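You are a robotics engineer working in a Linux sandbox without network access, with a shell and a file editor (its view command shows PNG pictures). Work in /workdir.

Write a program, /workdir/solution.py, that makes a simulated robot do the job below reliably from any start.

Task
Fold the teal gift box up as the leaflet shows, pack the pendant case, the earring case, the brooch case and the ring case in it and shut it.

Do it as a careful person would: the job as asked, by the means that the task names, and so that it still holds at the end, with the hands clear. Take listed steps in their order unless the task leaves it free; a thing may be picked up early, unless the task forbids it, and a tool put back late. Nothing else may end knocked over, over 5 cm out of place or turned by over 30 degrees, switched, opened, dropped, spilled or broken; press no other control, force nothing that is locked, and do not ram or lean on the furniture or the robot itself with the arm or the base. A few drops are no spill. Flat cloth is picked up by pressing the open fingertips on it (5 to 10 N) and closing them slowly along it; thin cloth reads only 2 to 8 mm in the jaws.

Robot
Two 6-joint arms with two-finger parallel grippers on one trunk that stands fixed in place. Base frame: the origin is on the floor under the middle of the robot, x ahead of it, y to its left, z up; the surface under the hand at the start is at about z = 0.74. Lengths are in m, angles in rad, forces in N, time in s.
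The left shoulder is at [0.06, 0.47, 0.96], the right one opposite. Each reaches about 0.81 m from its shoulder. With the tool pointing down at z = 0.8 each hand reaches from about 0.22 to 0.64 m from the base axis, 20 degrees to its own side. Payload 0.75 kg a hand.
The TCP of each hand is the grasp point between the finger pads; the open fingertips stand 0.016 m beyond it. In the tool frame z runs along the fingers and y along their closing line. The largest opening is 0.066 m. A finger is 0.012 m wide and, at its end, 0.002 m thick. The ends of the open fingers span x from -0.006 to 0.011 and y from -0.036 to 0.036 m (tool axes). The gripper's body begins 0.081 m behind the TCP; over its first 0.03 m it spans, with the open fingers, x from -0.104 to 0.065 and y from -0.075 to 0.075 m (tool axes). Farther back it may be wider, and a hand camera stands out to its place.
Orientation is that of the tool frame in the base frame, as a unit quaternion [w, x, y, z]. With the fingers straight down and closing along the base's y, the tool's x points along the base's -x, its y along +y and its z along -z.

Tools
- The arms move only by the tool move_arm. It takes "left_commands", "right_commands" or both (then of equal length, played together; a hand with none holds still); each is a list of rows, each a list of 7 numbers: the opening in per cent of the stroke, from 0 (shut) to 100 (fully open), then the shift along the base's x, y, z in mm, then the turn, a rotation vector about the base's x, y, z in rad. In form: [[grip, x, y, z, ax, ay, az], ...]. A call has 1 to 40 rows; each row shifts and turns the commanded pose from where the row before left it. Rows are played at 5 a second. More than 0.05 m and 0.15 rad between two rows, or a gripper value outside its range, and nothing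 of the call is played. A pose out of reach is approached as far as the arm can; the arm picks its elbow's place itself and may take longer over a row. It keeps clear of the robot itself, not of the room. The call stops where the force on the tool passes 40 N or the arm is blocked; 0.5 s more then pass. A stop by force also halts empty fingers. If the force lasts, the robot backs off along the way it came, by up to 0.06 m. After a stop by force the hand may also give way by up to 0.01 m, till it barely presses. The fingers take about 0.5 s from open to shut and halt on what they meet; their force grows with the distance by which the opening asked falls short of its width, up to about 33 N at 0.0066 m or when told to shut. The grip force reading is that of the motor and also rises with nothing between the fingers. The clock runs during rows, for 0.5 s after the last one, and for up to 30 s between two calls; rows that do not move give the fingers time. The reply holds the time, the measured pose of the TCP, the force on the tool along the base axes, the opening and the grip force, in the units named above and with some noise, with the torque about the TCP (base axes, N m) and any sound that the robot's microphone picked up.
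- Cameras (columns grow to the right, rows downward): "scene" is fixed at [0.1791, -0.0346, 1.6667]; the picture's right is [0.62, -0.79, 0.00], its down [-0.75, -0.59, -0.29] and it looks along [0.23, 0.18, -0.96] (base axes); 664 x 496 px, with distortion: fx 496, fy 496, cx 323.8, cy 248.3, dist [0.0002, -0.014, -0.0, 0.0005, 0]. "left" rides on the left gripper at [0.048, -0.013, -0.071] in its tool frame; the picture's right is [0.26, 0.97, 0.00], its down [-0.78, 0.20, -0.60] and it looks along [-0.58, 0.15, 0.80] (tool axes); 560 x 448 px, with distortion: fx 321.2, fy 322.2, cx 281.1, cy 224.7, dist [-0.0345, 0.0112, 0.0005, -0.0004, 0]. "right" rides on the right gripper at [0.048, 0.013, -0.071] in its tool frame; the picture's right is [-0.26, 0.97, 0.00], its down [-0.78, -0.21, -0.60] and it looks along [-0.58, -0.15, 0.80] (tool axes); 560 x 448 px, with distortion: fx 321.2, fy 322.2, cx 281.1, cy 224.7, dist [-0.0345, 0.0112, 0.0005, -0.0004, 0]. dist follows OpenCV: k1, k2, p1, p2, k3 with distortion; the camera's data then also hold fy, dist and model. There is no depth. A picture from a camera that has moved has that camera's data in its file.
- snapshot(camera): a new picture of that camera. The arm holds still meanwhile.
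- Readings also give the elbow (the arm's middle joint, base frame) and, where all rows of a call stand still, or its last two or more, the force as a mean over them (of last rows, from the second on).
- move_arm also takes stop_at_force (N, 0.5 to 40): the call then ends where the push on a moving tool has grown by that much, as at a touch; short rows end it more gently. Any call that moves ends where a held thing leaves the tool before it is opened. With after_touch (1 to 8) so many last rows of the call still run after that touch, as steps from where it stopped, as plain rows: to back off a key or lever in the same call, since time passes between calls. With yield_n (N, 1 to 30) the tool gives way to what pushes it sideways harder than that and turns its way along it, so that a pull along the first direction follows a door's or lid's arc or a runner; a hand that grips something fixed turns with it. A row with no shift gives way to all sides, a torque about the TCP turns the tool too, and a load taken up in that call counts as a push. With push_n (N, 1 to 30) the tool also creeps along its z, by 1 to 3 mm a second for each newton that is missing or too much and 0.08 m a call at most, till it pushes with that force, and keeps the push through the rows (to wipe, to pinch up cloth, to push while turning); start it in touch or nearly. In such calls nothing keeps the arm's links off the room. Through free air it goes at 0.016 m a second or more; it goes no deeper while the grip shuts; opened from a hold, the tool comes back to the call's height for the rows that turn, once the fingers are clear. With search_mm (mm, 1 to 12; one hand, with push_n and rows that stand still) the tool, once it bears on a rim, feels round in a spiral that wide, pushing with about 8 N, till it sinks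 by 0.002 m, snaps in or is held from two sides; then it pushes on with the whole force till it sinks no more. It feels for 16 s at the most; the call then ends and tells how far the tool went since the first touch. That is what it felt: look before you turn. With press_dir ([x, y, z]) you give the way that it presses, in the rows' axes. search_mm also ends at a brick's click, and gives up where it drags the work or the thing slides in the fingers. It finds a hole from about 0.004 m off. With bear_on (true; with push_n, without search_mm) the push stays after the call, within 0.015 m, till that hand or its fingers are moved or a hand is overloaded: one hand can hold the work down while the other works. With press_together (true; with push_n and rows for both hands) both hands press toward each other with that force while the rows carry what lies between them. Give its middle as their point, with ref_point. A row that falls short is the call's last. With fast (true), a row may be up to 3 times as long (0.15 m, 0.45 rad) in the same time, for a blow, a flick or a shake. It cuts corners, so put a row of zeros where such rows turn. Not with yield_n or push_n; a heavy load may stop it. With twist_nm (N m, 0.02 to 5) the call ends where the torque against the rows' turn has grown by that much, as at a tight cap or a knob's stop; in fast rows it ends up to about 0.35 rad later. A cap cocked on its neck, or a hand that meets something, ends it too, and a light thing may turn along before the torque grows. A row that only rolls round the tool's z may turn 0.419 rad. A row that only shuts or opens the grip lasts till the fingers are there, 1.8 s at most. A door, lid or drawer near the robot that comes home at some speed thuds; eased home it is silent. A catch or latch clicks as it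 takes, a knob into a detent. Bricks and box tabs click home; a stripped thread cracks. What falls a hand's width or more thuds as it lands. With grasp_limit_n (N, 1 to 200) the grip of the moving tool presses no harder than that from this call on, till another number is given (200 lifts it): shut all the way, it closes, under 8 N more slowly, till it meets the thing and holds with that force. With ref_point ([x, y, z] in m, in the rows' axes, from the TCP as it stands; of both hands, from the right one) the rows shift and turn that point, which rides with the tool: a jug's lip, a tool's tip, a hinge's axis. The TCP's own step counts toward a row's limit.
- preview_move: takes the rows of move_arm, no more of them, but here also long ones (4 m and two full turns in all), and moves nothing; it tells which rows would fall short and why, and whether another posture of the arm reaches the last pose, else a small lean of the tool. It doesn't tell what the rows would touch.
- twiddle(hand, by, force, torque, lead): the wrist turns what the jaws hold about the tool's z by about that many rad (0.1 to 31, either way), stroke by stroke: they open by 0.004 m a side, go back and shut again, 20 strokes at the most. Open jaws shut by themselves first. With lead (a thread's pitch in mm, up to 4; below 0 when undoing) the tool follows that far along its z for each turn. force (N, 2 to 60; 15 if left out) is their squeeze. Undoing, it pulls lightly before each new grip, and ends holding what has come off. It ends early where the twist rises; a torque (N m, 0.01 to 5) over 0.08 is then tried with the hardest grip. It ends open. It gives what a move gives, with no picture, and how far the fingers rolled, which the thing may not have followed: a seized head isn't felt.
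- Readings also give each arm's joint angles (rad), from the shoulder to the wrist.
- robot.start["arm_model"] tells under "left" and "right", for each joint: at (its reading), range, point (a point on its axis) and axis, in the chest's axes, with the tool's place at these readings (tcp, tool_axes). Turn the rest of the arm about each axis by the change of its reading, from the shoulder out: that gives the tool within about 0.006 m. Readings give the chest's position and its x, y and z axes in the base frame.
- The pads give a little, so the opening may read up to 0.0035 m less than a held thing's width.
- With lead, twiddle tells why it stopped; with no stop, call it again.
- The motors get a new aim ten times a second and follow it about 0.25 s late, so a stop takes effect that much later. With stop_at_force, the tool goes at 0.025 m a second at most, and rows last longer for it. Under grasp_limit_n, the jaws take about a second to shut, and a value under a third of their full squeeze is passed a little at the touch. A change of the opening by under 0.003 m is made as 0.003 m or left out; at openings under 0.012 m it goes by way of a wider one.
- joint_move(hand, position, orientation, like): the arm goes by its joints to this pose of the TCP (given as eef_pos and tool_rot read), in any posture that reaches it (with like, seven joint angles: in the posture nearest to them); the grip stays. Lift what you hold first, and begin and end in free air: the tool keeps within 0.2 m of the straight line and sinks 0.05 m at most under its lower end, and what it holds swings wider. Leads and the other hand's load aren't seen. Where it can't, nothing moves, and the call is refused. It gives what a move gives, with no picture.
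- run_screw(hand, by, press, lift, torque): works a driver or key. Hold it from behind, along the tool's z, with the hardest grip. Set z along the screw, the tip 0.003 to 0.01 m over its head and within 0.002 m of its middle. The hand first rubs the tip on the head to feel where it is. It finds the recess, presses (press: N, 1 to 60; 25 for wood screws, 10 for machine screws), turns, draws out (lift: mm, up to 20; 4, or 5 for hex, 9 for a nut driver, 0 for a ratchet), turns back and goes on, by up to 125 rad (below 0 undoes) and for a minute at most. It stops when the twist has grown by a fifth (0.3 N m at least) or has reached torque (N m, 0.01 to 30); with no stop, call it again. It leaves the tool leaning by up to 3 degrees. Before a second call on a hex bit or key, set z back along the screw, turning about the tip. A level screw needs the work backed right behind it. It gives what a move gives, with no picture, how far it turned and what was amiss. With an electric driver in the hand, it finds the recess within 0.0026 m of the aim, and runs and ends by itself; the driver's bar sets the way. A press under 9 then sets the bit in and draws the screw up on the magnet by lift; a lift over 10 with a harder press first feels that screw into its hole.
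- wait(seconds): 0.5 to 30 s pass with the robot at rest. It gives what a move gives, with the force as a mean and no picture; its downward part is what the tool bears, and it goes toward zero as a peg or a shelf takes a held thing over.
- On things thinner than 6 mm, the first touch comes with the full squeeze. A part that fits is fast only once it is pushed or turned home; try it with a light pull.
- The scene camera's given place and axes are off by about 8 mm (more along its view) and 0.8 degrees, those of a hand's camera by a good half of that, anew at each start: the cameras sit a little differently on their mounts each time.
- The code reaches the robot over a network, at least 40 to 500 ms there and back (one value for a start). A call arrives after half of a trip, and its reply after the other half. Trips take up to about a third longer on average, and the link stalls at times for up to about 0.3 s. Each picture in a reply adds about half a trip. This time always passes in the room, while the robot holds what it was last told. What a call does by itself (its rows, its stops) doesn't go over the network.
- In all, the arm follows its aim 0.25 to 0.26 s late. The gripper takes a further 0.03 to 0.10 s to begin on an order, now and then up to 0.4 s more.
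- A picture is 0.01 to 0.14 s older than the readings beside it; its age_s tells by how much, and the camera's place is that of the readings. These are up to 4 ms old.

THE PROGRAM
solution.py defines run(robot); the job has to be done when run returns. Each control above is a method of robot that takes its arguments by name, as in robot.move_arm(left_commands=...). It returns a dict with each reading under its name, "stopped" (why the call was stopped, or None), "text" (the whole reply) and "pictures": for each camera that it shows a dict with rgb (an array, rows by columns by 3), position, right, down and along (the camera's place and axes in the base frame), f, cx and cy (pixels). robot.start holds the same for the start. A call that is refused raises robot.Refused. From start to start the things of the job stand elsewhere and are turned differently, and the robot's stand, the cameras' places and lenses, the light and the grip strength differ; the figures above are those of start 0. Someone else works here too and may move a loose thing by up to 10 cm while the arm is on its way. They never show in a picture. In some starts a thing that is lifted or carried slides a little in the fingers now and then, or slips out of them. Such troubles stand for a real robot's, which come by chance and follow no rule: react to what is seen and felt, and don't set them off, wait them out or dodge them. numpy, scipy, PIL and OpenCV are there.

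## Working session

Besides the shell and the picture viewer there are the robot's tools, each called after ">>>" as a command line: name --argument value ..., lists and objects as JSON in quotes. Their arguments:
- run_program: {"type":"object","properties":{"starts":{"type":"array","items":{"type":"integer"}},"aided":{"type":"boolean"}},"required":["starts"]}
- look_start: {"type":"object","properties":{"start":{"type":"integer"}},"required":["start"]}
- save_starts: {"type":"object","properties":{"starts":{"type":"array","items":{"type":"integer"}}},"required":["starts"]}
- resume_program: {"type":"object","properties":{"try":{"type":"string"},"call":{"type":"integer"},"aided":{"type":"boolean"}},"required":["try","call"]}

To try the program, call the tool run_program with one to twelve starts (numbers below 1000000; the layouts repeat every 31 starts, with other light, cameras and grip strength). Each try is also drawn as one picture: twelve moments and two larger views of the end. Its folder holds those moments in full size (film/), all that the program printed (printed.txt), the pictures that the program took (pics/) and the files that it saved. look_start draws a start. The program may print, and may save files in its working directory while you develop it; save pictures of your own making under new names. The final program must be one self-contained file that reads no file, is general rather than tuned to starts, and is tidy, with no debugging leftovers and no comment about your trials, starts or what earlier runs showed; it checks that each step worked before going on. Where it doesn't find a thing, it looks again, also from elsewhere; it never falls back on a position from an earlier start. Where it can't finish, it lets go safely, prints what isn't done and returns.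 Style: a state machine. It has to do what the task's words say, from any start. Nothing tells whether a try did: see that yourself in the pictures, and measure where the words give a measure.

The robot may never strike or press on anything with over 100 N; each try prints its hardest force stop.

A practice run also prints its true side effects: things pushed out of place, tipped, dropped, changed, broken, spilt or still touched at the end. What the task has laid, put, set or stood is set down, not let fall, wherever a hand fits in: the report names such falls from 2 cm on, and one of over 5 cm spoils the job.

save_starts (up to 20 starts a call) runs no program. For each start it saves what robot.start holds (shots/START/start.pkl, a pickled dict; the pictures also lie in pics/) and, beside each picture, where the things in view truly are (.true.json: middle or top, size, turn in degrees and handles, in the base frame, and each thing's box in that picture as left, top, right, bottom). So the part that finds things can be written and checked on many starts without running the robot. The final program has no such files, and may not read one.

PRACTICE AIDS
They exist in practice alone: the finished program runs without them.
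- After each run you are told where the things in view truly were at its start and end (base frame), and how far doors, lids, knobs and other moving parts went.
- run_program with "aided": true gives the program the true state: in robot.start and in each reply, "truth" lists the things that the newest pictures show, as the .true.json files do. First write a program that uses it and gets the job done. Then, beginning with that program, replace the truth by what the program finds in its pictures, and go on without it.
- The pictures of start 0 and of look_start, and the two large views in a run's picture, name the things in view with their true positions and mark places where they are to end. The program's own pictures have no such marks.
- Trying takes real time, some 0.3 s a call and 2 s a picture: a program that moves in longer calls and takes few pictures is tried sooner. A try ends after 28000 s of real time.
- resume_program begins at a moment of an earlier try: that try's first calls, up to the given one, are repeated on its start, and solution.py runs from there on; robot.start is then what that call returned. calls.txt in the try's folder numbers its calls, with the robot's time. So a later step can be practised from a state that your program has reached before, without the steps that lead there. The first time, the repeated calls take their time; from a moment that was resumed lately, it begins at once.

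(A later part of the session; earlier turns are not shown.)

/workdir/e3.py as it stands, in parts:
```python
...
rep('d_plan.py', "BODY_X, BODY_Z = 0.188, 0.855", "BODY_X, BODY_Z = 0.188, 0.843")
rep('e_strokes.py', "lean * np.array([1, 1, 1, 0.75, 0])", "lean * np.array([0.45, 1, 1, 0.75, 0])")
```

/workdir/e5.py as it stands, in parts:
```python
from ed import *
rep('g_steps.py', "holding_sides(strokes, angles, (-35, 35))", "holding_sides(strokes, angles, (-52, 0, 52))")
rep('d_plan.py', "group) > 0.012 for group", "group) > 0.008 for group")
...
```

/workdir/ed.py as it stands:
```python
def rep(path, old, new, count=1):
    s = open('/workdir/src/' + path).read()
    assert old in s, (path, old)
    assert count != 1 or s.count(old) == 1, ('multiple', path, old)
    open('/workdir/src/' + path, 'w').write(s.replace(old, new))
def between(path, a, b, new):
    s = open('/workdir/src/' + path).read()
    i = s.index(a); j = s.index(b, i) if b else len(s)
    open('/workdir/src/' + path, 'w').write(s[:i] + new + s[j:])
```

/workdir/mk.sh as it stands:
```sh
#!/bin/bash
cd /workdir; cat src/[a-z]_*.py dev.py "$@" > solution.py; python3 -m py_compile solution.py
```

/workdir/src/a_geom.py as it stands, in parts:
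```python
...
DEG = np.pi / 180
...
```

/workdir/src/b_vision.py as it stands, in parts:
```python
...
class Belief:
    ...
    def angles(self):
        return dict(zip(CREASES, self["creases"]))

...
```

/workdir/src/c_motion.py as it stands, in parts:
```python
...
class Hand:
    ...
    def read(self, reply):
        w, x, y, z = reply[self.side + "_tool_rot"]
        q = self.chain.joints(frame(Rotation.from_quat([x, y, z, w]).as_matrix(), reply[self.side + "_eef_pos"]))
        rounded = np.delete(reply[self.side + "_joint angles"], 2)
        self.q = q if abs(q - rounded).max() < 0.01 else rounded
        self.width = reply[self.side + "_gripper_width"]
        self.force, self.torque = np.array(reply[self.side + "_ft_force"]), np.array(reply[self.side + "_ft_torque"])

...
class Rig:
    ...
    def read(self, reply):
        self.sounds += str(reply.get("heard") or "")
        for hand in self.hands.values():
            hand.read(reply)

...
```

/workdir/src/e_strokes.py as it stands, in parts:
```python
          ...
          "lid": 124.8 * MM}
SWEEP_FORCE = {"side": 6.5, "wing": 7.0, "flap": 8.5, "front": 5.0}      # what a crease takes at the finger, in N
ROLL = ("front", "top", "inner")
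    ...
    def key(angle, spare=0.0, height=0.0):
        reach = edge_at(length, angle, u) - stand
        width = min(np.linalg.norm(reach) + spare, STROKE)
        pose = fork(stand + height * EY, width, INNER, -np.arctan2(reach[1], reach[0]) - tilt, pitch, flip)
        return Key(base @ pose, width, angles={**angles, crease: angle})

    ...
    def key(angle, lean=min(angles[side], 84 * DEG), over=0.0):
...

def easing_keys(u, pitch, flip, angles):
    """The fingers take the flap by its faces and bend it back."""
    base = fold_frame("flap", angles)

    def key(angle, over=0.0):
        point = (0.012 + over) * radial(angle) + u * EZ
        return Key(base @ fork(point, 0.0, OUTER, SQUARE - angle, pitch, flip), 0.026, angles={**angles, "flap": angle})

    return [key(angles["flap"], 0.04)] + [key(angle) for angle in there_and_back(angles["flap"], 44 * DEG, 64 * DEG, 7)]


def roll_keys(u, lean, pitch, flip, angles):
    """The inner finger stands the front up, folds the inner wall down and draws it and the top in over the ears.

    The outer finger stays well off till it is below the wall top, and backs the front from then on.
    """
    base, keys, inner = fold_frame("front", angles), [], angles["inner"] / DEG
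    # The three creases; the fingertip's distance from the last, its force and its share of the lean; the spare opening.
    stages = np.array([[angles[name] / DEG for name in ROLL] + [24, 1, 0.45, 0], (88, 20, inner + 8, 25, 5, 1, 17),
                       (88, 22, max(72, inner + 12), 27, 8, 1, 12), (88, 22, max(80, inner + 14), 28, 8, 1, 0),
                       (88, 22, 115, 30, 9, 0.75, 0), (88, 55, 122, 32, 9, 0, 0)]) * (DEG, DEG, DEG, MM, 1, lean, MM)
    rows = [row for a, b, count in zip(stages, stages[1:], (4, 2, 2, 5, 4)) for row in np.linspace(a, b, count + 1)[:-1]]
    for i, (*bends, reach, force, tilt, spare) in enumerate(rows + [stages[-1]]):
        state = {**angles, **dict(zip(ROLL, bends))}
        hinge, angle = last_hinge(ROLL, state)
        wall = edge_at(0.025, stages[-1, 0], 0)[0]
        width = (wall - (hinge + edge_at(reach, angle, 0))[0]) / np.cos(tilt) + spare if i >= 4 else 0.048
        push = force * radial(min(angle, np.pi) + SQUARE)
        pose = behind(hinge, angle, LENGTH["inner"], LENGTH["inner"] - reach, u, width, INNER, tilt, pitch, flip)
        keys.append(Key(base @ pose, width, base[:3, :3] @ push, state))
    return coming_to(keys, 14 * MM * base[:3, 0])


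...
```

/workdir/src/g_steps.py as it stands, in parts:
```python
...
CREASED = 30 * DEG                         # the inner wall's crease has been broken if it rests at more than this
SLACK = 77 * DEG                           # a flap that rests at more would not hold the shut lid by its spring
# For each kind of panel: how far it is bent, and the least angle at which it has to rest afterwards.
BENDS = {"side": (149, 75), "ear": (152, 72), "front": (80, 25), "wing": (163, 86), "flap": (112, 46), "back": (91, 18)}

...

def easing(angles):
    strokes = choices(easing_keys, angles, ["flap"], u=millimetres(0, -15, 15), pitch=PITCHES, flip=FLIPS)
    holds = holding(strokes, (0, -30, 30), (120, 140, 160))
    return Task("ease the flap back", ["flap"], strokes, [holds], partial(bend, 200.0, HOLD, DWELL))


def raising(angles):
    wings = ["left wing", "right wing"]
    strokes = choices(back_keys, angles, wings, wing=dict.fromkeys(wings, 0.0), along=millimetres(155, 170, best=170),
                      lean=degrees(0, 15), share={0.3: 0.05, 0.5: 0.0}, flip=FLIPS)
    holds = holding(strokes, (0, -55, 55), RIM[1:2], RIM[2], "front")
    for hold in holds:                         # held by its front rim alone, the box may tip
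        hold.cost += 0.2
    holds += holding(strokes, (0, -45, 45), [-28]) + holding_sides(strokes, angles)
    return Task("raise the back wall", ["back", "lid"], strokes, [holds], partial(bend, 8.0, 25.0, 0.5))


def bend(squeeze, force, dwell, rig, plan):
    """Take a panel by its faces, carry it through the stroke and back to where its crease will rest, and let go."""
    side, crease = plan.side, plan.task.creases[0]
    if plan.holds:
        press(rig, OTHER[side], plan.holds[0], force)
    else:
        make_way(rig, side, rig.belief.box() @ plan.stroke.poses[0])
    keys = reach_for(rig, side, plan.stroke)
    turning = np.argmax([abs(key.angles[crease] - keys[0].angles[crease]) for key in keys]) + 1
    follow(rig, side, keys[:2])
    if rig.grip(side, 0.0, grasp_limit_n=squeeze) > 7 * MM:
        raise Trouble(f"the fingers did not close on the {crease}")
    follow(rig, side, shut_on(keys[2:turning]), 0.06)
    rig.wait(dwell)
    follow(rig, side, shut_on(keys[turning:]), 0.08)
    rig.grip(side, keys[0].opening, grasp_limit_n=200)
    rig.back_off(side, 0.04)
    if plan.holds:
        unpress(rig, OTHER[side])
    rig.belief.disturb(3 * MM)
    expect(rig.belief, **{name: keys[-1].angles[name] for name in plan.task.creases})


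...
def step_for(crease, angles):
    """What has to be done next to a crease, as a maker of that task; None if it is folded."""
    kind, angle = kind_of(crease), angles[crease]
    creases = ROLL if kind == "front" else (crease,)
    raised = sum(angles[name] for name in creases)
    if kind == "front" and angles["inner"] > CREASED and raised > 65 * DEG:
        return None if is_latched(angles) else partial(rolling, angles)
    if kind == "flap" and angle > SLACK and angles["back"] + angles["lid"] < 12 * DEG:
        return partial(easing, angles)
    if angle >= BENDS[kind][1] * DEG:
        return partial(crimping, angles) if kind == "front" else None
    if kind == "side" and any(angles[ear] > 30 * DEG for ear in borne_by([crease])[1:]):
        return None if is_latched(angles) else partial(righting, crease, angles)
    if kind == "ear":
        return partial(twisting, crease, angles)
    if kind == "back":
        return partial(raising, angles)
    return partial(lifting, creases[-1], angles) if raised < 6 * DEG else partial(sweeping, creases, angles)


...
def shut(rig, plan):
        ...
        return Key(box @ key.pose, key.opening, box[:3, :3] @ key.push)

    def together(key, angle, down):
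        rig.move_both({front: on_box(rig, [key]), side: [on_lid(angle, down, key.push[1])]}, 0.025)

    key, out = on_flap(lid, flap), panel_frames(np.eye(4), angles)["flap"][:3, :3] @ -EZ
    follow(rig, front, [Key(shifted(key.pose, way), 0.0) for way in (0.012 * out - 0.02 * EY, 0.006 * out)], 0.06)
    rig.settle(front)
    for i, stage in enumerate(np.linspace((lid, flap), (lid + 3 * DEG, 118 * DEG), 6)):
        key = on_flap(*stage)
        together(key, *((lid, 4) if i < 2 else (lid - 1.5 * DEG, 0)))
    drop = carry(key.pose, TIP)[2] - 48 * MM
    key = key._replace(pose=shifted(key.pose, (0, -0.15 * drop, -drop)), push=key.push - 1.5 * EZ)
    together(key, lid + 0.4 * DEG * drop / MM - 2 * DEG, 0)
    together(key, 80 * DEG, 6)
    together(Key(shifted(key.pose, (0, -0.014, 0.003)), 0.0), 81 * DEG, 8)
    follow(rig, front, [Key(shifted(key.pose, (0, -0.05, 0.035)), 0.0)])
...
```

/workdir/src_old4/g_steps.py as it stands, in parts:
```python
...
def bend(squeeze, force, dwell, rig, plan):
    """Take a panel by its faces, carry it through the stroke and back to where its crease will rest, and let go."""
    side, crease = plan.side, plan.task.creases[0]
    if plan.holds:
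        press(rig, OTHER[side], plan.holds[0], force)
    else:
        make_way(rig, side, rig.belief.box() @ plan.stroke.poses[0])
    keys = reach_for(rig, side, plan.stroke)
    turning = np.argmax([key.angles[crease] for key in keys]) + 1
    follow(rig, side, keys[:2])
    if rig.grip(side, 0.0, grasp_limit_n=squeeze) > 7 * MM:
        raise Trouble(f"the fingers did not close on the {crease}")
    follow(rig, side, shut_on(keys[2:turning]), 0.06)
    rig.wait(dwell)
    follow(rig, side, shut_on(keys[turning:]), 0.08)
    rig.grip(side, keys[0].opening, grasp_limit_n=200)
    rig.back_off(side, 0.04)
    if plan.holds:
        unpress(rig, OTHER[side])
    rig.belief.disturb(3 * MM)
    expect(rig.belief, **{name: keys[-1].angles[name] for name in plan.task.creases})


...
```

```bash
cd /workdir; python - <<'E'
from ed import *
import re
def cut(f,start,end):
    s=open('src/'+f).read(); i=s.index(start); j=s.index(end,i); open('src/'+f,'w').write(s[:i]+s[j:])
cut('g_steps.py','def easing(angles):','def raising(angles):')
cut('e_strokes.py','def easing_keys(','def roll_keys(')
cut('g_steps.py','SLACK = 77','# For each kind of panel')
cut('g_steps.py','    if kind == "flap" and angle > SLACK','    if angle >= BENDS[kind][1]')
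rep('g_steps.py','"flap": (112, 46)','"flap": (112, 42)')
rep('e_strokes.py','"flap": 8.5','"flap": 7.5')
rep('g_steps.py','(lid + 3 * DEG, 118 * DEG)','(lid + 3 * DEG, 115 * DEG)')
rep('g_steps.py','turning = np.argmax([abs(key.angles[crease] - keys[0].angles[crease]) for key in keys]) + 1','turning = np.argmax([key.angles[crease] for key in keys]) + 1')
E
grep -n "turning" src_old4/g_steps.py src/g_steps.py; cat x0.py; ./mk.sh x0.py; python -c "import solution"; cat src/b_vision.py
```

```text
src_old4/g_steps.py:145:    turning = np.argmax([key.angles[crease] for key in keys]) + 1
src_old4/g_steps.py:149:    follow(rig, side, shut_on(keys[2:turning]), 0.06)
src_old4/g_steps.py:151:    follow(rig, side, shut_on(keys[turning:]), 0.08)
src/g_steps.py:148:    turning = np.argmax([key.angles[crease] for key in keys]) + 1
src/g_steps.py:152:    follow(rig, side, shut_on(keys[2:turning]), 0.06)
src/g_steps.py:154:    follow(rig, side, shut_on(keys[turning:]), 0.08)
Job.SETBACKS=9; Job.TRIES=5
SPLIT=('inner wall down',)


# ---------------------------------------------------------------- pictures

class Picture:
    """A picture with the lens distortion taken out, and the arm's joints when it was taken."""

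    def __init__(self, camera, data, joints, openings):
        self.camera, self.joints, self.openings = camera, joints, openings
        self.focal = np.array([data["f"], data.get("fy", data["f"])])
        self.centre = np.array([data["cx"], data["cy"]])
        axes = Rotation.from_matrix(np.array([data["right"], data["down"], data["along"]], float).T)
        self.given = frame(axes.as_matrix(), data["position"])
        lens = np.array([[self.focal[0], 0, self.centre[0]], [0, self.focal[1], self.centre[1]], [0, 0, 1]])
        self.height, self.width = data["rgb"].shape[:2]
        maps = cv2.initUndistortRectifyMap(lens, np.array(data.get("dist", np.zeros(5)), float), None, lens,
                                           (self.width, self.height), cv2.CV_32FC1)
        rgb = cv2.remap(np.asarray(data["rgb"], np.float32), *maps, cv2.INTER_LINEAR, borderMode=cv2.BORDER_REPLICATE)
        self.rgb = cv2.GaussianBlur(rgb, (0, 0), 0.7)
        red, green, blue = np.moveaxis(self.rgb, 2, 0)
        self.teal = green - 1.1 * red - np.maximum(0, blue - 1.15 * green)
        self.is_teal = (green > 1.45 * red + 4) & (green > 0.78 * blue) & (blue > 0.6 * green)
        share = self.teal / (green + 8)
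        self.level, usual = np.median(np.c_[self.teal[self.is_teal], share[self.is_teal]].tolist() or [(30, 0.6)], axis=0)
        self.evidence = np.where(self.is_teal, np.clip(4 * share / usual - 2.4, -1, 1), -1)

    def pixels(self, pose, points):
        """Where points fall in the picture from this camera pose, and their depths."""
        local = carry(inverse(pose), points)
        return local[:, :2] / np.maximum(local[:, 2:], 1e-3) * self.focal + self.centre, local[:, 2]

    def rays(self, pose, pixels):
        """Directions through pixels, scaled to a depth of one."""
        return np.c_[(pixels - self.centre) / self.focal, np.ones(len(pixels))] @ pose[:3, :3].T

    def inside(self, pixels, margin=3):
        return ((pixels > margin) & (pixels < (self.width - 1 - margin, self.height - 1 - margin))).all(axis=1)

    def at(self, image, pixels):
        index = np.clip(np.round(pixels), 0, (self.width - 1, self.height - 1)).astype(int)
        return image[index[..., 1], index[..., 0]]

    def slopes(self, pose, points, across):
        """How far each point's pixel moves along `across` per metre that the point moves."""
        local = carry(inverse(pose), points)
        weighed = across * self.focal / local[:, 2:]
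        return np.c_[weighed, -(weighed * local[:, :2]).sum(axis=1) / local[:, 2]] @ pose[:3, :3].T

    def falling_edges(self, image, pixels, across, reach, least):
        """Where the image falls most steeply along `across`, near each pixel, and if it does at all."""
        steps = np.arange(-np.ceil(reach.max()) - 1.5, np.ceil(reach.max()) + 1.6, 0.5)
        spots = pixels[:, None] + steps[None, :, None] * across[:, None]
        profile = map_coordinates(image, [spots[..., 1], spots[..., 0]], order=1, mode="nearest")
        fall, steps = profile[:, :-4] - profile[:, 4:], steps[2:-2]
        peak = (fall[:, 1:-1] >= fall[:, :-2]) & (fall[:, 1:-1] > fall[:, 2:])
        off = abs(steps[1:-1]) / reach[:, None]
        merit = np.where(peak & (off <= 1), np.sqrt(np.maximum(fall[:, 1:-1], 0)) * (1 - 0.6 * off), 0)
        best, row = merit.argmax(axis=1) + 1, np.arange(len(pixels))
        before, top, after = fall[row, best - 1], fall[row, best], fall[row, best + 1]
        offset = steps[best] + 0.25 * np.clip((before - after) / np.minimum(before - 2 * top + after, -1e-3), -1, 1)
        return offset, (merit.max(axis=1) > 0) & (top > least)


# ---------------------------------------------------------------- what is believed of the world

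class Belief:
    """A joint estimate of the arms' and cameras' errors and of the box's place and creases."""

    MOUNT = np.array([0.003, 0.003, 0.007] + [0.006] * 3)
    SCENE = np.array([0.01] * 3 + [0.015] * 3)
    COARSE = 6                                 # pixels to one cell of a silhouette
    FARTHEST = {"back": 96, "front": 66, "inner": 81}      # the most that these creases rest at unlatched, in degrees
    JITTER = np.array([0.0002] * 3 + [0.001] * 3)
    # Lines on a fingertip's outline: a point, a direction, a length and the way into the finger.
    TIP_LINES = [((1.0, -0.05, 16.0), (1, 0.006, 0), 6, (0, 0.7, -0.7)),
                 ((-1.48, 0.0, 14.0), (-0.346, 0.092, -1), 14, (0.7, 0.7, 0)),
                 ((9.26, 2.24, 14.0), (0.21, 0.41, -1), 14, (-0.7, -0.7, 0))]

    def __init__(self):
        self.chains = {side: Chain(side) for side in ("left", "right")}
        blocks = [("left", Chain.ERRORS), ("right", Chain.ERRORS), ("left camera", self.MOUNT),
                  ("right camera", self.MOUNT), ("scene camera", self.SCENE), ("jitter", self.JITTER),
                  ("place", [0.02, 0.02, 0.1]), ("lift", [1e-4, 3e-4, 3e-4]), ("creases", [1e-3] * len(CREASES))]
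        ends = np.cumsum([len(spread) for _, spread in blocks])
        self.part = {name: np.arange(end - len(spread), end) for (name, spread), end in zip(blocks, ends)}
        self.part.update({name: self.part["creases"][i:i + 1] for i, name in enumerate(CREASES)})
        self.mean = np.zeros(ends[-1])
        self.cov = np.diag(np.concatenate([spread for _, spread in blocks]) ** 2)
        self.packed = {}                       # the frames of the cases in the box, in the box frame
        self.locked = ()                       # the creases that can no longer move
        self.loaded = None                     # the hand that carries a case

    def __getitem__(self, name):
        return self.mean[self.part[name]]

    def angle(self, name):
        return float(self[name][0])

    def spread(self, name):
        return np.sqrt(np.diag(self.cov)[self.part[name]])

    def state(self):
        return self.mean.copy(), self.cov.copy()

    def restore(self, state):
        self.mean, self.cov = state[0].copy(), state[1].copy()

    def guess(self, name, value, spread):
        """Forget what was known of one part."""
        index = self.part[name]
        self.cov[index, :] = self.cov[:, index] = 0
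        self.mean[index], self.cov[index, index] = value, np.square(spread)

    def loosen(self, name, spread):
        self.cov[self.part[name], self.part[name]] += np.square(spread)

    def disturb(self, shift, bend=0.0):
        """Allow for the box having slid, and for its standing panels having been bent."""
        self.loosen("place", [shift, shift, shift / 0.2])
        self.loosen("creases", bend * np.clip(abs(self["creases"]) / (20 * DEG), 0.2, 1) * ~np.isin(CREASES, self.locked))

    def lock_front(self):
        for name, angle in LATCHED.items():
            self.guess(name, angle * DEG, 0.5 * DEG)
        self.locked = list(LATCHED)

    def box(self):
        (x, y, yaw), (z, pitch, roll) = self["place"], self["lift"]
        return frame(turn([pitch, roll, 0]) @ turn(yaw * EZ), (x, y, TABLE_Z + z))

    def angles(self):
        return dict(zip(CREASES, self["creases"]))

    def frames(self):
        return panel_frames(self.box(), self.angles())

    def tool(self, side, q):
        return self.chains[side].pose(q, self[side])

    def camera(self, picture):
        pose, side = picture.given, picture.camera
        error, jitter = self[side + " camera"], self["jitter"]
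        if side != "scene":
            q = picture.joints[side]
            pose = self.tool(side, q) @ inverse(self.chains[side].pose(q)) @ pose
        return pose @ frame(turn(error[3:] + jitter[3:]), error[:3] + jitter[:3])

    def _twists(self, pose_of, names):
        """How a pose moves with each of these parts: rows of (shift at the origin, turn)."""
        twists, base = np.zeros((len(self.mean), 6)), inverse(pose_of())
        for i in np.concatenate([self.part[name] for name in names]):
            self.mean[i] += 1e-6
            step = (pose_of() @ base - np.eye(4)) / 1e-6
            self.mean[i] -= 1e-6
            twists[i] = (*step[:3, 3], step[2, 1], step[0, 2], step[1, 0])
        return twists

    def hidden(self, picture, pose, margin, cases=True):
        """The pixels that the hands, the arms, the platform and the packed cases may cover."""
        mask, hulls = np.zeros((picture.height, picture.width), np.uint8), [PLATFORM]
        hulls += [points[ConvexHull(points).vertices]
                  for name, at in self.packed.items() if cases for points in [case_points(name, self.box() @ at)]]
        for side, q in picture.joints.items():
            tool, _, points = self.chains[side].links(q, self[side])
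            hulls += [carry(tool, finger_hull(s, picture.openings[side])) for s in (1, -1)]
            hulls += [carry(tool, block(-30, 38, -30, 30, -10, 30))] * (side == self.loaded)
            if side != picture.camera:
                cube = block(-35, 35, -35, 35, -35, 35)
                hulls += [carry(tool, part) for part in PALM]
                hulls += [np.r_[points[i] + cube, points[i + 1] + cube] for i in (1, 2)]
        for hull in hulls:
            dense = hull[:, None, None] + np.linspace(0, 1, 9)[:, None] * (hull - hull[:, None])[:, :, None]
            pixels, depth = picture.pixels(pose, dense.reshape(-1, 3))
            pixels = pixels[(depth > 0.012) & (abs(pixels) < 9000).all(axis=1)]
            if len(pixels) > 2:
                cv2.fillConvexPoly(mask, cv2.convexHull(pixels.astype(np.int32)), 1)
        return cv2.dilate(mask, np.ones((2 * margin + 1,) * 2, np.uint8)) > 0

    def box_edges(self, picture, hidden, panels=PANELS):
        """These panels' borders of teal that should show in a picture, and how they move with the estimate."""
        pose, frames = self.camera(picture), self.frames()
        points = np.concatenate([carry(frames[s.panel], s.points) for s in SOLIDS])
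        tangents = np.concatenate([s.tangents @ frames[s.panel][:3, :3].T for s in SOLIDS])
        owners = np.concatenate([[s.panel] * len(s.points) for s in SOLIDS])
        pixels, depth = picture.pixels(pose, points)
        keep = np.flatnonzero((depth > 0.02) & picture.inside(pixels) & ~picture.at(hidden, pixels)
                              & np.isin(owners, list(panels)))
        points, owners, pixels, depth = points[keep], owners[keep], pixels[keep], depth[keep]
        along = picture.pixels(pose, points + MM * tangents[keep])[0] - pixels + 1e-9
        across = unit(along[:, ::-1] * (1, -1))
        (near, behind), (far, ahead) = (cast(frames, pose[:3, 3], picture.rays(pose, pixels + s * across))
                                        for s in (-0.3, 0.3))
        nearest = np.minimum(near, far)
        keep = (behind != ahead) & (abs(nearest - depth) < 2.5 * MM)
        across[ahead] *= -1
        points, owners, pixels, across = points[keep], owners[keep], pixels[keep], across[keep]
        slopes = picture.slopes(pose, points, across)
        screws = np.c_[slopes, np.cross(points, slopes)]
        moving = ["jitter", picture.camera + " camera"] + [picture.camera] * (picture.camera != "scene")
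        twists = self._twists(self.box, ["place", "lift"]) - self._twists(lambda: self.camera(picture), moving)
        jacobian = screws @ twists.T
        for name in CREASES:
            hinge = frames[name]
            axis, pivot = hinge[:3, :3] @ PANELS[name].axis, carry(hinge, PANELS[name].pivot)
            borne = np.isin(owners, borne_by([name]))
            jacobian[:, self.part[name][0]] = borne * (screws @ np.r_[np.cross(pivot, axis), axis])
        return pixels, across, jacobian

    def tip_edges(self, picture):
        """The outline of the camera's own fingertips, in the form that box_edges gives."""
        side, pose = picture.camera, self.camera(picture)
        tool = self.tool(side, picture.joints[side])
        rows = []
        for s in (1, -1):
            flip, root = np.array([1, s, 1]), s * picture.openings[side] / 2 * EY
            for start, way, length, inward in self.TIP_LINES:
                for step in np.linspace(0, length, 8):
                    point = root + (start + step * unit(way)) * flip * MM
                    rows.append([point, point + unit(way) * flip * MM, point + np.array(inward) * flip * MM])
        points = carry(tool, rows)
        pixels, ahead, within = (picture.pixels(pose, points[:, i])[0] for i in range(3))
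        across = unit((ahead - pixels)[:, ::-1] * (1, -1))
        across *= np.sign(((within - pixels) * across).sum(axis=1))[:, None]
        slopes = picture.slopes(pose, points[:, 0], across)
        twists = self._twists(lambda: self.camera(picture), [side + " camera"])
        return pixels, across, -np.c_[slopes, np.cross(points[:, 0], slopes)] @ twists.T

    def _fit(self, picture, image, edges, least, noise, nudge=0.0):
        """Pull the estimate onto the picture's edges. Returns the miss of each edge point, in pixels."""
        prior, known = self.mean.copy(), np.linalg.inv(self.cov)
        doubt, information, self.mean = self.cov, known, prior + nudge
        for i in range(8):
            pixels, across, jacobian = edges()
            if len(pixels) < 8:
                self.mean = prior
                return np.full(len(pixels), np.inf)
            sway = np.sqrt(np.einsum("ij,jk,ik->i", jacobian, self.cov, jacobian)) * 0.6 ** i
            sway = np.maximum(sway, np.sqrt(np.einsum("ij,jk,ik->i", jacobian, doubt, jacobian)))
            reach = np.clip(2.5 * sway + 2, 2.5, 35)
            offset, found = picture.falling_edges(image, pixels, across, reach, least)
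            step = np.zeros(len(prior))
            for softness in (0.6, 0.4, 0.25, 0.2):
                miss = (offset - jacobian @ step) / np.maximum(softness * reach, 0.6)
                weight = found / (1 + miss ** 2) ** 1.5 / (noise * np.maximum(1, reach / 6)) ** 2
                information = known + jacobian.T @ (jacobian * weight[:, None])
                step = np.linalg.solve(information, jacobian.T @ (weight * offset) + known @ (prior - self.mean))
            self.mean = self.mean + step
            doubt = np.linalg.inv(information)
        self.cov = (doubt + doubt.T) / 2
        return np.where(found, abs(offset - jacobian @ step), np.inf)

    def fit_tips(self, picture):
        """Learn from the fingertips how the hand's camera sits. Returns whether they showed."""
        self.guess("jitter", 0, self.JITTER)
        light = picture.rgb.max(axis=2)
        finger = np.percentile(light[picture.height // 2:], 20)
        light = 40 * np.log(np.minimum(light, 2.5 * finger + 25) + 10)
        before, nudge = self.state(), np.zeros(len(self.mean))
        for across, along in product((0, -5, 5), (0, 7, -7, 14, -14)):
            nudge[self.part[picture.camera + " camera"][:3]] = across * MM, 0, along * MM
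            if np.mean(self._fit(picture, light, lambda: self.tip_edges(picture), 4, 1.0, nudge) < 1.2) > 0.82:
                return True
            self.restore(before)
        return False

    def agreement(self, picture, panels):
        """How many edge points of these panels show in a picture where they are expected, and of how many."""
        pose = self.camera(picture)
        pixels, across, _ = self.box_edges(picture, self.hidden(picture, pose, 7), panels)
        if not len(pixels):
            return 0, 0
        allowed = 1 + 0.5 * MM * picture.focal[0] / gap(pose, self.box())[0]
        offset, found = picture.falling_edges(picture.teal, pixels, across, np.full(len(pixels), allowed + 1),
                                              0.12 * picture.level)
        return (found & (abs(offset) < allowed)).sum(), len(pixels)

    def fit_box(self, picture, without=()):
        """Learn from the box's edges, those of some panels left out; a picture that disagrees teaches nothing."""
        before, panels = self.state(), [name for name in PANELS if name not in without]
        self.guess("jitter", 0, self.JITTER)
        hidden = self.hidden(picture, self.camera(picture), 7)
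        self._fit(picture, picture.teal, lambda: self.box_edges(picture, hidden, panels), 0.12 * picture.level, 0.9)
        pose, frames = self.camera(picture), self.frames()
        pixels = np.argwhere(~hidden[::8, ::8])[:, ::-1] * 8.0
        depth, teal = cast(frames, pose[:3, 3], picture.rays(pose, pixels))
        teal &= depth < cast(frames, pose[:3, 3], picture.rays(pose, pixels), [s for s in SOLIDS if s.panel in without])[0]
        good, count = self.agreement(picture, panels)
        covered = picture.at(picture.is_teal, pixels[teal]).sum() / max(teal.sum(), 1)
        self.quality = good, count, covered
        if good >= max(20, 0.6 * count) and covered > 0.77:
            return True
        self.restore(before)
        return False

    def scan(self, picture, creases):
        """The angles of some creases that best explain a picture.

        Each comes with its leads over any angle far from it and over the believed one, as shares of the panel's size
        in the picture.
        """
        pose, box, angles = self.camera(picture), self.box(), self.angles()
        moving = [s for s in SOLIDS if s.panel in borne_by(with_top(dict.fromkeys(creases, 0.0)))]
        ranges = [np.arange(0, self.FARTHEST.get(name, 135) + 1, 3) * DEG for name in creases]
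        believed = tuple(np.clip(angles[name], 0, fine[-1]) for name, fine in zip(creases, ranges))
        grid = [believed, *product(*(fine[:34:(1, 2, 6)[len(creases) - 1]] for fine in ranges))]
        grid += [tuple(LATCHED[name] * DEG for name in creases)] if {"front", "inner"} == set(creases) else []

        def frames(state):
            return panel_frames(box, {**angles, **with_top(dict(zip(creases, state)))})

        swept = [carry(frames(state)[s.panel], s.vertices) for state in grid + [ranges[0][-1:]] for s in moving]
        pixels = np.clip(picture.pixels(pose, np.concatenate(swept))[0], -4000, 4000)
        region = cv2.fillConvexPoly(np.zeros(picture.teal.shape, np.uint8), cv2.convexHull(pixels.astype(np.int32)), 1)
        pixels = np.argwhere((cv2.dilate(region, np.ones((9, 9), np.uint8)) > 0) & ~self.hidden(picture, pose, 7))[:, ::-1]
        stride = max(1.0, len(pixels) / 8000)
        pixels = pixels[np.random.default_rng(0).permutation(len(pixels))[:8000]]
        rays, evidence = picture.rays(pose, pixels), stride * picture.at(picture.evidence, pixels)
        behind, teal_behind = cast(self.frames(), pose[:3, 3], rays, [s for s in SOLIDS if s not in moving])

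        def score(state):
            depth, teal = cast(frames(state), pose[:3, 3], rays, moving)
            return evidence @ np.where(depth < behind, teal, teal_behind)

        tried = {state: score(state) for state in grid}
        for i in list(range(len(creases))) * 2:
            best = max(tried, key=tried.get)
            tried.update({state: score(state) for angle in ranges[i]
                          for state in [(*best[:i], angle, *best[i + 1:])] if state not in tried})
        states, scores, readings = np.array(list(tried)), np.array(list(tried.values())), {}
        best = states[scores.argmax()]
        for name, angle, before, values in zip(creases, best, believed, states.T):
            solid = next(s for s in moving if s.panel == name)
            depth = picture.pixels(pose, carry(frames(best)[name], solid.vertices))[1].mean()
            size = ConvexHull(solid.corners).volume * picture.focal.prod() / depth ** 2
            rivals = abs(values - angle) > 13 * DEG, abs(values - before) < 7 * DEG
            readings[name] = angle, *((scores.max() - scores[rival].max()) / size for rival in rivals)
        return readings

    def outline_score(self, looks, place, angles):
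        """How well the blank's silhouette covers the teal of some pictures and nothing else."""
        frames = panel_frames(placed(place), angles)
        corners = np.concatenate([carry(frames[s.panel], s.vertices[len(s.corners):]) for s in SOLIDS])
        score = 0.0
        for picture, pose, evidence in looks:
            pixels = np.clip(picture.pixels(pose, corners)[0], -4000, 4000) * (16 / self.COARSE) - 7
            mask = np.zeros(evidence.shape, np.uint8)
            for polygon in np.split(pixels.astype(np.int32), OUTLINE_ENDS):
                cv2.fillConvexPoly(mask, polygon, 1, shift=4)
            score += cv2.mean(evidence, mask)[0] * cv2.countNonZero(mask)
        return score

    def search(self, pictures, reach, creases=()):
        """Find a box that is too far from the estimate for its edges to be told apart."""
        looks = []
        for picture in pictures:
            pose = self.camera(picture)
            evidence = np.where(picture.is_teal, 1.0, -1.0) * ~self.hidden(picture, pose, 4)
            looks.append((picture, pose, cv2.resize(evidence, None, fx=1 / self.COARSE, fy=1 / self.COARSE,
                                                    interpolation=cv2.INTER_AREA)))

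        def score(state):
            return self.outline_score(looks, state[:3], {**self.angles(), **dict(zip(creases, state[3:]))})

        now = np.r_[self["place"], [self.angle(name) for name in creases]]
        steps = np.r_[0.025, 0.025, 15 * DEG, [20 * DEG] * len(creases)]
        counts = np.round(np.array([reach[0], reach[0], reach[1]]) / steps[:3]).astype(int)
        grid = [now + steps * np.r_[cell, np.zeros(len(creases))] for cell in product(*(range(-n, n + 1) for n in counts))]
        ends = []
        for state in sorted(grid, key=score)[-3:]:
            best = score(state)
            for size in (1, 0.5, 0.25, 0.12):
                for _ in range(8):
                    value, trial = max(((score(state + move), tuple(state + move))
                                        for move in np.r_[np.diag(steps), -np.diag(steps)] * size))
                    if value <= best:
                        break
                    best, state = value, np.array(trial)
            ends.append((best, tuple(state)))
        state = max(ends)[1]
        self.guess("place", state[:3], [0.006, 0.006, 0.04])
        for name, angle in zip(creases, state[3:]):
            self.guess(name, angle, 6 * DEG)


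def find_blank(belief, pictures):
    """The flat blank's place (x, y, yaw) from the teal in some pictures."""
    cell = 5 * MM
    xs, ys = np.meshgrid(np.arange(-0.1, 0.95, cell), np.arange(-0.5, 0.8, cell))
    ground = np.c_[xs.ravel(), ys.ravel(), np.full(xs.size, TABLE_Z + CARD)]
    votes, looks = np.zeros(xs.size), np.zeros(xs.size)
    for picture in pictures:
        pose = belief.camera(picture)
        pixels, depth = picture.pixels(pose, ground)
        teal = picture.at(picture.is_teal, pixels)
        dark = picture.at(picture.rgb.max(axis=2), pixels) < 0.45 * np.percentile(picture.rgb.max(axis=2), 75)
        seen = (depth > 0.05) & picture.inside(pixels) & (teal | ~dark)
        seen &= ~picture.at(belief.hidden(picture, pose, 4), pixels)
        votes += seen * np.where(teal, 1.0, -1.0)
        looks += seen
    evidence = (votes / np.maximum(looks, 1)).reshape(xs.shape).astype(np.float32)
    half, best = 58, (-np.inf, None)
    for yaw in np.arange(0, 360, 3) * DEG:
        shape = np.zeros((2 * half + 1,) * 2, np.uint8)
        for solid in SOLIDS:
            corners = solid.corners @ turn(yaw * EZ)[:2, :2].T / cell + half
            cv2.fillConvexPoly(shape, np.round(corners * 16).astype(np.int32), 1, shift=4)
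        template = 2.0 * shape - cv2.dilate(shape, np.ones((5, 5), np.uint8))
        match = cv2.matchTemplate(evidence, template.astype(np.float32), cv2.TM_CCORR) / abs(template).sum()
        row, column = np.unravel_index(match.argmax(), match.shape)
        if match[row, column] > best[0]:
            best = match[row, column], np.array([xs[0, column + half], ys[row + half, 0], wrap(yaw)])
    return best[1]


def case_colour(picture, name):
    """Where a picture has a case's colour, and a measure in which the case stands out from all around by one or more."""
    red, green, blue = np.moveaxis(np.log(picture.rgb + 4), 2, 0)
    light, warm, cool = green - np.percentile(green, 70), red - green, blue - green
    grey = (abs(warm) < 0.3) & (abs(cool + 0.08) < 0.25)
    return {"pendant case": (grey & (light < -0.45), (2.5 * np.minimum(warm + 0.1, 0) - green) / 0.6),
            "earring case": ((warm > 0.17) & (warm < 0.6) & (cool > -0.05), (warm + cool) / 0.4),
            "brooch case": (grey & (light > -0.2), np.minimum(red, blue) / 0.2),
            "ring case": ((warm > 0.6) & (cool > -0.4), warm / 0.7)}[name]


def find_case(belief, picture, name, near, reach):
    """The place (x, y, yaw) of a case within reach of a point, and how well its outline shows there (0 to 1)."""
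    pose, half = belief.camera(picture), CASES[name]
    hidden = belief.hidden(picture, pose, 4, cases=False)
    coloured, measure = case_colour(picture, name)
    coloured &= ~hidden
    normals = np.repeat([EX, -EX, EY, -EY], 6, axis=0)
    outline = (normals + np.tile(np.linspace(-0.8, 0.8, 6), 4)[:, None] * np.cross(EZ, normals)) * (*half, 0)

    def pixels(points):
        spots, depth = picture.pixels(pose, points.reshape(-1, 3))
        return spots.reshape(*points.shape[:-1], 2), (picture.inside(spots) & (depth > 0.03)).reshape(points.shape[:-1])

    def scores(places, band):
        frames = placed(places)
        inner, outer = (spread_over(frames, outline + s * band * normals + CASE_TOP * EZ) for s in (-1, 1))
        facing = ((outer - inner) * (pose[:3, 3] - outer)).sum(axis=2) > 0
        outer[facing, 2] -= CASE_TOP - CASE_FOOT
        (inner, shown), (outer, _) = pixels(inner), pixels(outer)
        contrast = np.clip(picture.at(measure, inner) - picture.at(measure, outer), -0.3, 1)
        clear = shown & picture.at(coloured, inner) & ~picture.at(hidden, outer) & ~(
            picture.at(coloured, outer) & (contrast < 0.3))
        return (contrast * clear).mean(axis=1)

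    steps = np.arange(-reach, reach, 3 * MM)
    spots = np.array(list(product(steps + near[0], steps + near[1], [TABLE_Z + CASE_TOP])))
    ring, shown = pixels(spots[:, None] + np.array([radial(angle) for angle in np.arange(8) * np.pi / 4]) * 13 * MM)
    spots = spots[(shown & picture.at(coloured, ring)).sum(axis=1) >= 5]
    if not len(spots):
        return None, 0.0
    trials = [np.c_[spots[:, :2], np.full(len(spots), yaw)] for yaw in np.arange(0, 180, 12) * DEG]
    score, place = max((values.max(), tuple(places[values.argmax()]))
                       for places in trials for values in [scores(places, 3.5 * MM)])
    places = place + np.array(list(product(range(-4, 5), repeat=3))) * (MM, MM, 2.5 * DEG)
    values = scores(places, 1.5 * MM) + scores(places, 3 * MM)
    return np.average(places, axis=0, weights=np.exp(20 * (values - values.max()))), score
```

>>> run_program --starts '[62,64,65,66,67,68,70,71,74,75,76,77]' --aided true

```text
start 62: the program ran to its end; ended at 2008 s after 887 calls; force stops 0; side effects: order tray was pushed out of place; picture: runs/084_start62/film.png
truly, at the start (base frame, m): teal gift box middle [0.368, 0.236, 0.741], turned -91.0 degrees; pendant case middle [0.354, -0.055, 0.752], turned -20.0 degrees; teal gift box inside top [0.369, 0.236, 0.743], turned -91.0 degrees; earring case middle [0.428, -0.088, 0.752], turned -30.0 degrees; brooch case middle [0.386, 0.018, 0.752], turned -27.0 degrees; ring case middle [0.461, -0.015, 0.752], turned -16.0 degrees; teal gift box left back ear middle [0.455, 0.342, 0.741], turned to 0.0 degrees (shut 90.0, open 0.0); teal gift box left lid wing middle [0.539, 0.331, 0.741], turned to 0.0 degrees (shut 90.0, open 0.0); teal gift box back wall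 middle [0.454, 0.235, 0.741], turned to -0.0 degrees (shut 90.0, open 0.0); teal gift box left side middle [0.369, 0.343, 0.741], turned to 0.0 degrees (shut 90.0, open 0.0); teal gift box lid middle [0.536, 0.235, 0.741], turned to -0.0 degrees (shut 90.0, open 0.0); teal gift box lid flap middle [0.613, 0.234, 0.741], turned to 0.0 degrees (shut 90.0, open 0.0); teal gift box left front ear middle [0.281, 0.344, 0.741], turned to -0.0 degrees (shut 90.0, open 0.0); teal gift box right back ear middle [0.452, 0.129, 0.741], turned to 0.0 degrees (shut 90.0, open 0.0); teal gift box right lid wing middle [0.537, 0.138, 0.741], turned to 0.0 degrees (shut 90.0, open 0.0); teal gift box front wall middle [0.281, 0.237, 0.741], turned to -0.0 degrees (shut 90.0, open 0.0)
truly, at the end (base frame, m): teal gift box inside top [0.294, 0.128, 0.743], turned -17.0 degrees; polishing cloth middle [0.41, -0.3, 0.756], its own corners [[0.324, -0.263, 0.741], [0.304, -0.345, 0.743], [0.472, -0.296, 0.741], [0.447, -0.223, 0.766]], 30% lying open; teal gift box back wall middle [0.312, 0.191, 0.762], turned to 87.0 degrees (shut 90.0, open 0.0); folded work t-shirt middle [0.372, 0.691, 0.769], turned -89.0 degrees; folded work t-shirt middle [0.378, 0.683, 0.749], turned -91.0 degrees; teal gift box lid middle [0.295, 0.133, 0.779], turned to 95.1 degrees (shut 90.0, open 0.0); teal gift box left lid wing middle [0.218, 0.154, 0.764], turned to 97.3 degrees (shut 90.0, open 0.0); teal gift box left side middle [0.21, 0.151, 0.762], turned to 89.6 degrees (shut 90.0, open 0.0); teal gift box right lid wing middle [0.371, 0.108, 0.764], turned to 97.5 degrees (shut 90.0, open 0.0); teal gift box right side middle [0.376, 0.101, 0.762], turned to 89.9 degrees (shut 90.0, open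 0.0); teal gift box lid flap middle [0.277, 0.073, 0.761], turned to 84.3 degrees (shut 90.0, open 0.0); teal gift box wall top middle [0.275, 0.065, 0.782], turned to 86.0 degrees (shut 90.0, open 0.0); teal gift box inner wall middle [0.276, 0.069, 0.762], turned to 92.9 degrees (shut 90.0, open 0.0); order tray middle [0.453, -0.1, 0.744], turned -54.0 degrees; teal gift box front wall middle [0.274, 0.062, 0.762], turned to 89.2 degrees (shut 90.0, open 0.0); stone tray middle [0.525, -0.77, 0.744], turned -90.0 degrees
truly, parts that move: teal gift box left back ear turns from 90 (shut) to 0 (open) degrees: 0 at the start, -10.2 to 151 on the way, 89.3 at the end; teal gift box left lid wing turns from 90 (shut) to 0 (open) degrees: 0 at the start, -0.1 to 172 on the way, 97.3 at the end; teal gift box back wall turns from 90 (shut) to 0 (open) degrees: -0 at the start, -0.8 to 90.6 on the way, 87 at the end; teal gift box left side turns from 90 (shut) to 0 (open) degrees: 0 at the start, 0 to 140.9 on the way, 89.6 at the end; teal gift box lid turns from 90 (shut) to 0 (open) degrees: -0 at the start, -0.8 to 95.1 on the way, 95.1 at the end; teal gift box lid flap turns from 90 (shut) to 0 (open) degrees: 0 at the start, 0 to 119.3 on the way, 84.3 at the end; teal gift box left front ear turns from 90 (shut) to 0 (open) degrees: -0 at the start, -9.9 to 151.4 on the way, 89.5 at the end; teal gift box right back ear turns from 90 (shut) to 0 (open) degrees: 0 at the start, -23 to 152 on the way, 89.3 at the end
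The box is folded, packed and shut.

start 64: the program ran to its end; ended at 1849 s after 824 calls; force stops 5, the hardest at 40 N; side effects: none; picture: runs/084_start64/film.png
truly, at the start (base frame, m): teal gift box middle [0.445, 0.179, 0.741], turned -28.0 degrees; pendant case middle [0.348, -0.122, 0.752], turned -72.0 degrees; teal gift box inside top [0.446, 0.18, 0.743], turned -28.0 degrees; earring case middle [0.368, -0.201, 0.752], turned -82.0 degrees; brooch case middle [0.426, -0.102, 0.752], turned -79.0 degrees; ring case middle [0.446, -0.182, 0.752], turned -68.0 degrees; teal gift box left side middle [0.351, 0.228, 0.741], turned to 0.0 degrees (shut 90.0, open 0.0); teal gift box left front ear middle [0.31, 0.15, 0.741], turned to -0.0 degrees (shut 90.0, open 0.0); teal gift box front wall middle [0.405, 0.102, 0.741], turned to -0.0 degrees (shut 90.0, open 0.0); order tray middle [0.397, -0.151, 0.744], turned -76.0 degrees; teal gift box wall top middle [0.394, 0.081, 0.741], turned to -0.0 degrees (shut 90.0, open 0.0); teal gift box inner wall middle [0.383, 0.061, 0.741], turned to 0.0 degrees (shut 90.0, open 0.0); teal gift box left back ear middle [0.391, 0.304, 0.741], turned to 0.0 degrees (shut 90.0, open 0.0); teal gift box back wall middle [0.485, 0.255, 0.741], turned to -0.0 degrees (shut 90.0, open 0.0); teal gift box right side middle [0.539, 0.129, 0.741], turned to 0.0 degrees (shut 90.0, open 0.0); teal gift box right front ear middle [0.498, 0.051, 0.741], turned to -0.0 degrees (shut 90.0, open 0.0)
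truly, at the end (base frame, m): teal gift box middle [0.282, 0.135, 0.742], turned -101.0 degrees; pendant case middle [0.348, -0.122, 0.752], turned -72.0 degrees; earring case middle [0.368, -0.201, 0.752], turned -82.0 degrees; brooch case middle [0.426, -0.102, 0.752], turned -79.0 degrees; ring case middle [0.446, -0.182, 0.752], turned -68.0 degrees; polishing cloth middle [0.508, -0.397, 0.756], its own corners [[0.424, -0.363, 0.741], [0.404, -0.445, 0.742], [0.574, -0.395, 0.741], [0.545, -0.272, 0.741]], 32% lying open; teal gift box left side middle [0.298, 0.221, 0.762], turned to 88.4 degrees (shut 90.0, open 0.0); folded work t-shirt middle [0.472, 0.591, 0.769], turned -89.0 degrees; folded work t-shirt middle [0.478, 0.583, 0.749], turned -91.0 degrees; teal gift box left back ear middle [0.358, 0.186, 0.762], turned to 85.7 degrees (shut 90.0, open 0.0); teal gift box left lid wing middle [0.465, 0.182, 0.756], turned to 98.1 degrees (shut 90.0, open 0.0); order tray middle [0.397, -0.151, 0.744], turned -76.0 degrees; teal gift box back wall middle [0.367, 0.119, 0.742], turned to -0.1 degrees (shut 90.0, open 0.0); teal gift box lid middle [0.448, 0.104, 0.742], turned to 0.0 degrees (shut 90.0, open 0.0); teal gift box right back ear middle [0.334, 0.06, 0.762], turned to 86.1 degrees (shut 90.0, open 0.0); teal gift box right side middle [0.266, 0.05, 0.762], turned to 88.4 degrees (shut 90.0, open 0.0)
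truly, parts that move: teal gift box left side turns from 90 (shut) to 0 (open) degrees: 0 at the start, 0 to 142.3 on the way, 88.4 at the end; teal gift box left front ear turns from 90 (shut) to 0 (open) degrees: -0 at the start, -12.6 to 150.3 on the way, 89.5 at the end; teal gift box front wall turns from 90 (shut) to 0 (open) degrees: -0 at the start, -3.1 to 90.8 on the way, 89.3 at the end; teal gift box wall top turns from 90 (shut) to 0 (open) degrees: -0 at the start, -0.3 to 82 on the way, 80.8 at the end; teal gift box inner wall turns from 90 (shut) to 0 (open) degrees: 0 at the start, -1.1 to 124.4 on the way, 98 at the end; teal gift box left back ear turns from 90 (shut) to 0 (open) degrees: 0 at the start, -13 to 150.9 on the way, 85.7 at the end; teal gift box back wall turns from 90 (shut) to 0 (open) degrees: -0 at the start, -0.4 to 0.9 on the way, -0.1 at the end; teal gift box right side turns from 90 (shut) to 0 (open) degrees: 0 at the start, 0 to 140 on the way, 88.4 at the end
Not done: folding the box, packing the pendant case, packing the earring case, packing the brooch case, packing the ring case, shutting the lid (it did not work to fold the right wing up).

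start 65: the program ran to its end; ended at 1690 s after 786 calls; force stops 0; side effects: none; picture: runs/084_start65/film.png
truly, at the start (base frame, m): teal gift box middle [0.394, 0.233, 0.741], turned -92.0 degrees; pendant case middle [0.526, 0.015, 0.752], turned 174.0 degrees; teal gift box inside top [0.395, 0.233, 0.743], turned -92.0 degrees; earring case middle [0.445, 0.029, 0.752], turned 164.0 degrees; brooch case middle [0.512, -0.064, 0.752], turned 167.0 degrees; ring case middle [0.431, -0.05, 0.752], turned 178.0 degrees; teal gift box back wall middle [0.48, 0.23, 0.741], turned to -0.0 degrees (shut 90.0, open 0.0); teal gift box left side middle [0.398, 0.34, 0.741], turned to 0.0 degrees (shut 90.0, open 0.0); teal gift box left back ear middle [0.484, 0.336, 0.741], turned to 0.0 degrees (shut 90.0, open 0.0); teal gift box lid middle [0.562, 0.227, 0.741], turned to -0.0 degrees (shut 90.0, open 0.0); teal gift box front wall middle [0.307, 0.237, 0.741], turned to -0.0 degrees (shut 90.0, open 0.0); teal gift box right side middle [0.389, 0.127, 0.741], turned to 0.0 degrees (shut 90.0, open 0.0); teal gift box right back ear middle [0.475, 0.124, 0.741], turned to 0.0 degrees (shut 90.0, open 0.0); teal gift box left lid wing middle [0.568, 0.324, 0.741], turned to 0.0 degrees (shut 90.0, open 0.0); teal gift box left front ear middle [0.31, 0.343, 0.741], turned to -0.0 degrees (shut 90.0, open 0.0); teal gift box wall top middle [0.283, 0.238, 0.741], turned to -0.0 degrees (shut 90.0, open 0.0)
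truly, at the end (base frame, m): teal gift box middle [0.308, 0.045, 0.741], turned -11.0 degrees; teal gift box inside top [0.309, 0.047, 0.743], turned -11.0 degrees; polishing cloth middle [0.458, -0.297, 0.756], its own corners [[0.374, -0.263, 0.741], [0.354, -0.345, 0.742], [0.524, -0.295, 0.741], [0.495, -0.172, 0.741]], 32% lying open; folded work t-shirt middle [0.422, 0.691, 0.769], turned -89.0 degrees; folded work t-shirt middle [0.428, 0.683, 0.749], turned -91.0 degrees; teal gift box left back ear middle [0.258, 0.12, 0.762], turned to 89.4 degrees (shut 90.0, open 0.0); teal gift box back wall middle [0.321, 0.112, 0.762], turned to 87.0 degrees (shut 90.0, open 0.0); teal gift box lid middle [0.31, 0.052, 0.779], turned to 95.2 degrees (shut 90.0, open 0.0); teal gift box left lid wing middle [0.23, 0.065, 0.764], turned to 95.4 degrees (shut 90.0, open 0.0); teal gift box left side middle [0.223, 0.061, 0.762], turned to 89.5 degrees (shut 90.0, open 0.0); teal gift box right lid wing middle [0.387, 0.035, 0.764], turned to 99.9 degrees (shut 90.0, open 0.0); teal gift box right side middle [0.393, 0.029, 0.762], turned to 89.8 degrees (shut 90.0, open 0.0); teal gift box wall top middle [0.296, -0.017, 0.782], turned to 79.4 degrees (shut 90.0, open 0.0); teal gift box front wall middle [0.296, -0.02, 0.762], turned to 89.4 degrees (shut 90.0, open 0.0); teal gift box inner wall middle [0.297, -0.013, 0.763], turned to 99.4 degrees (shut 90.0, open 0.0); teal gift box lid flap middle [0.298, -0.009, 0.761], turned to 84.3 degrees (shut 90.0, open 0.0)
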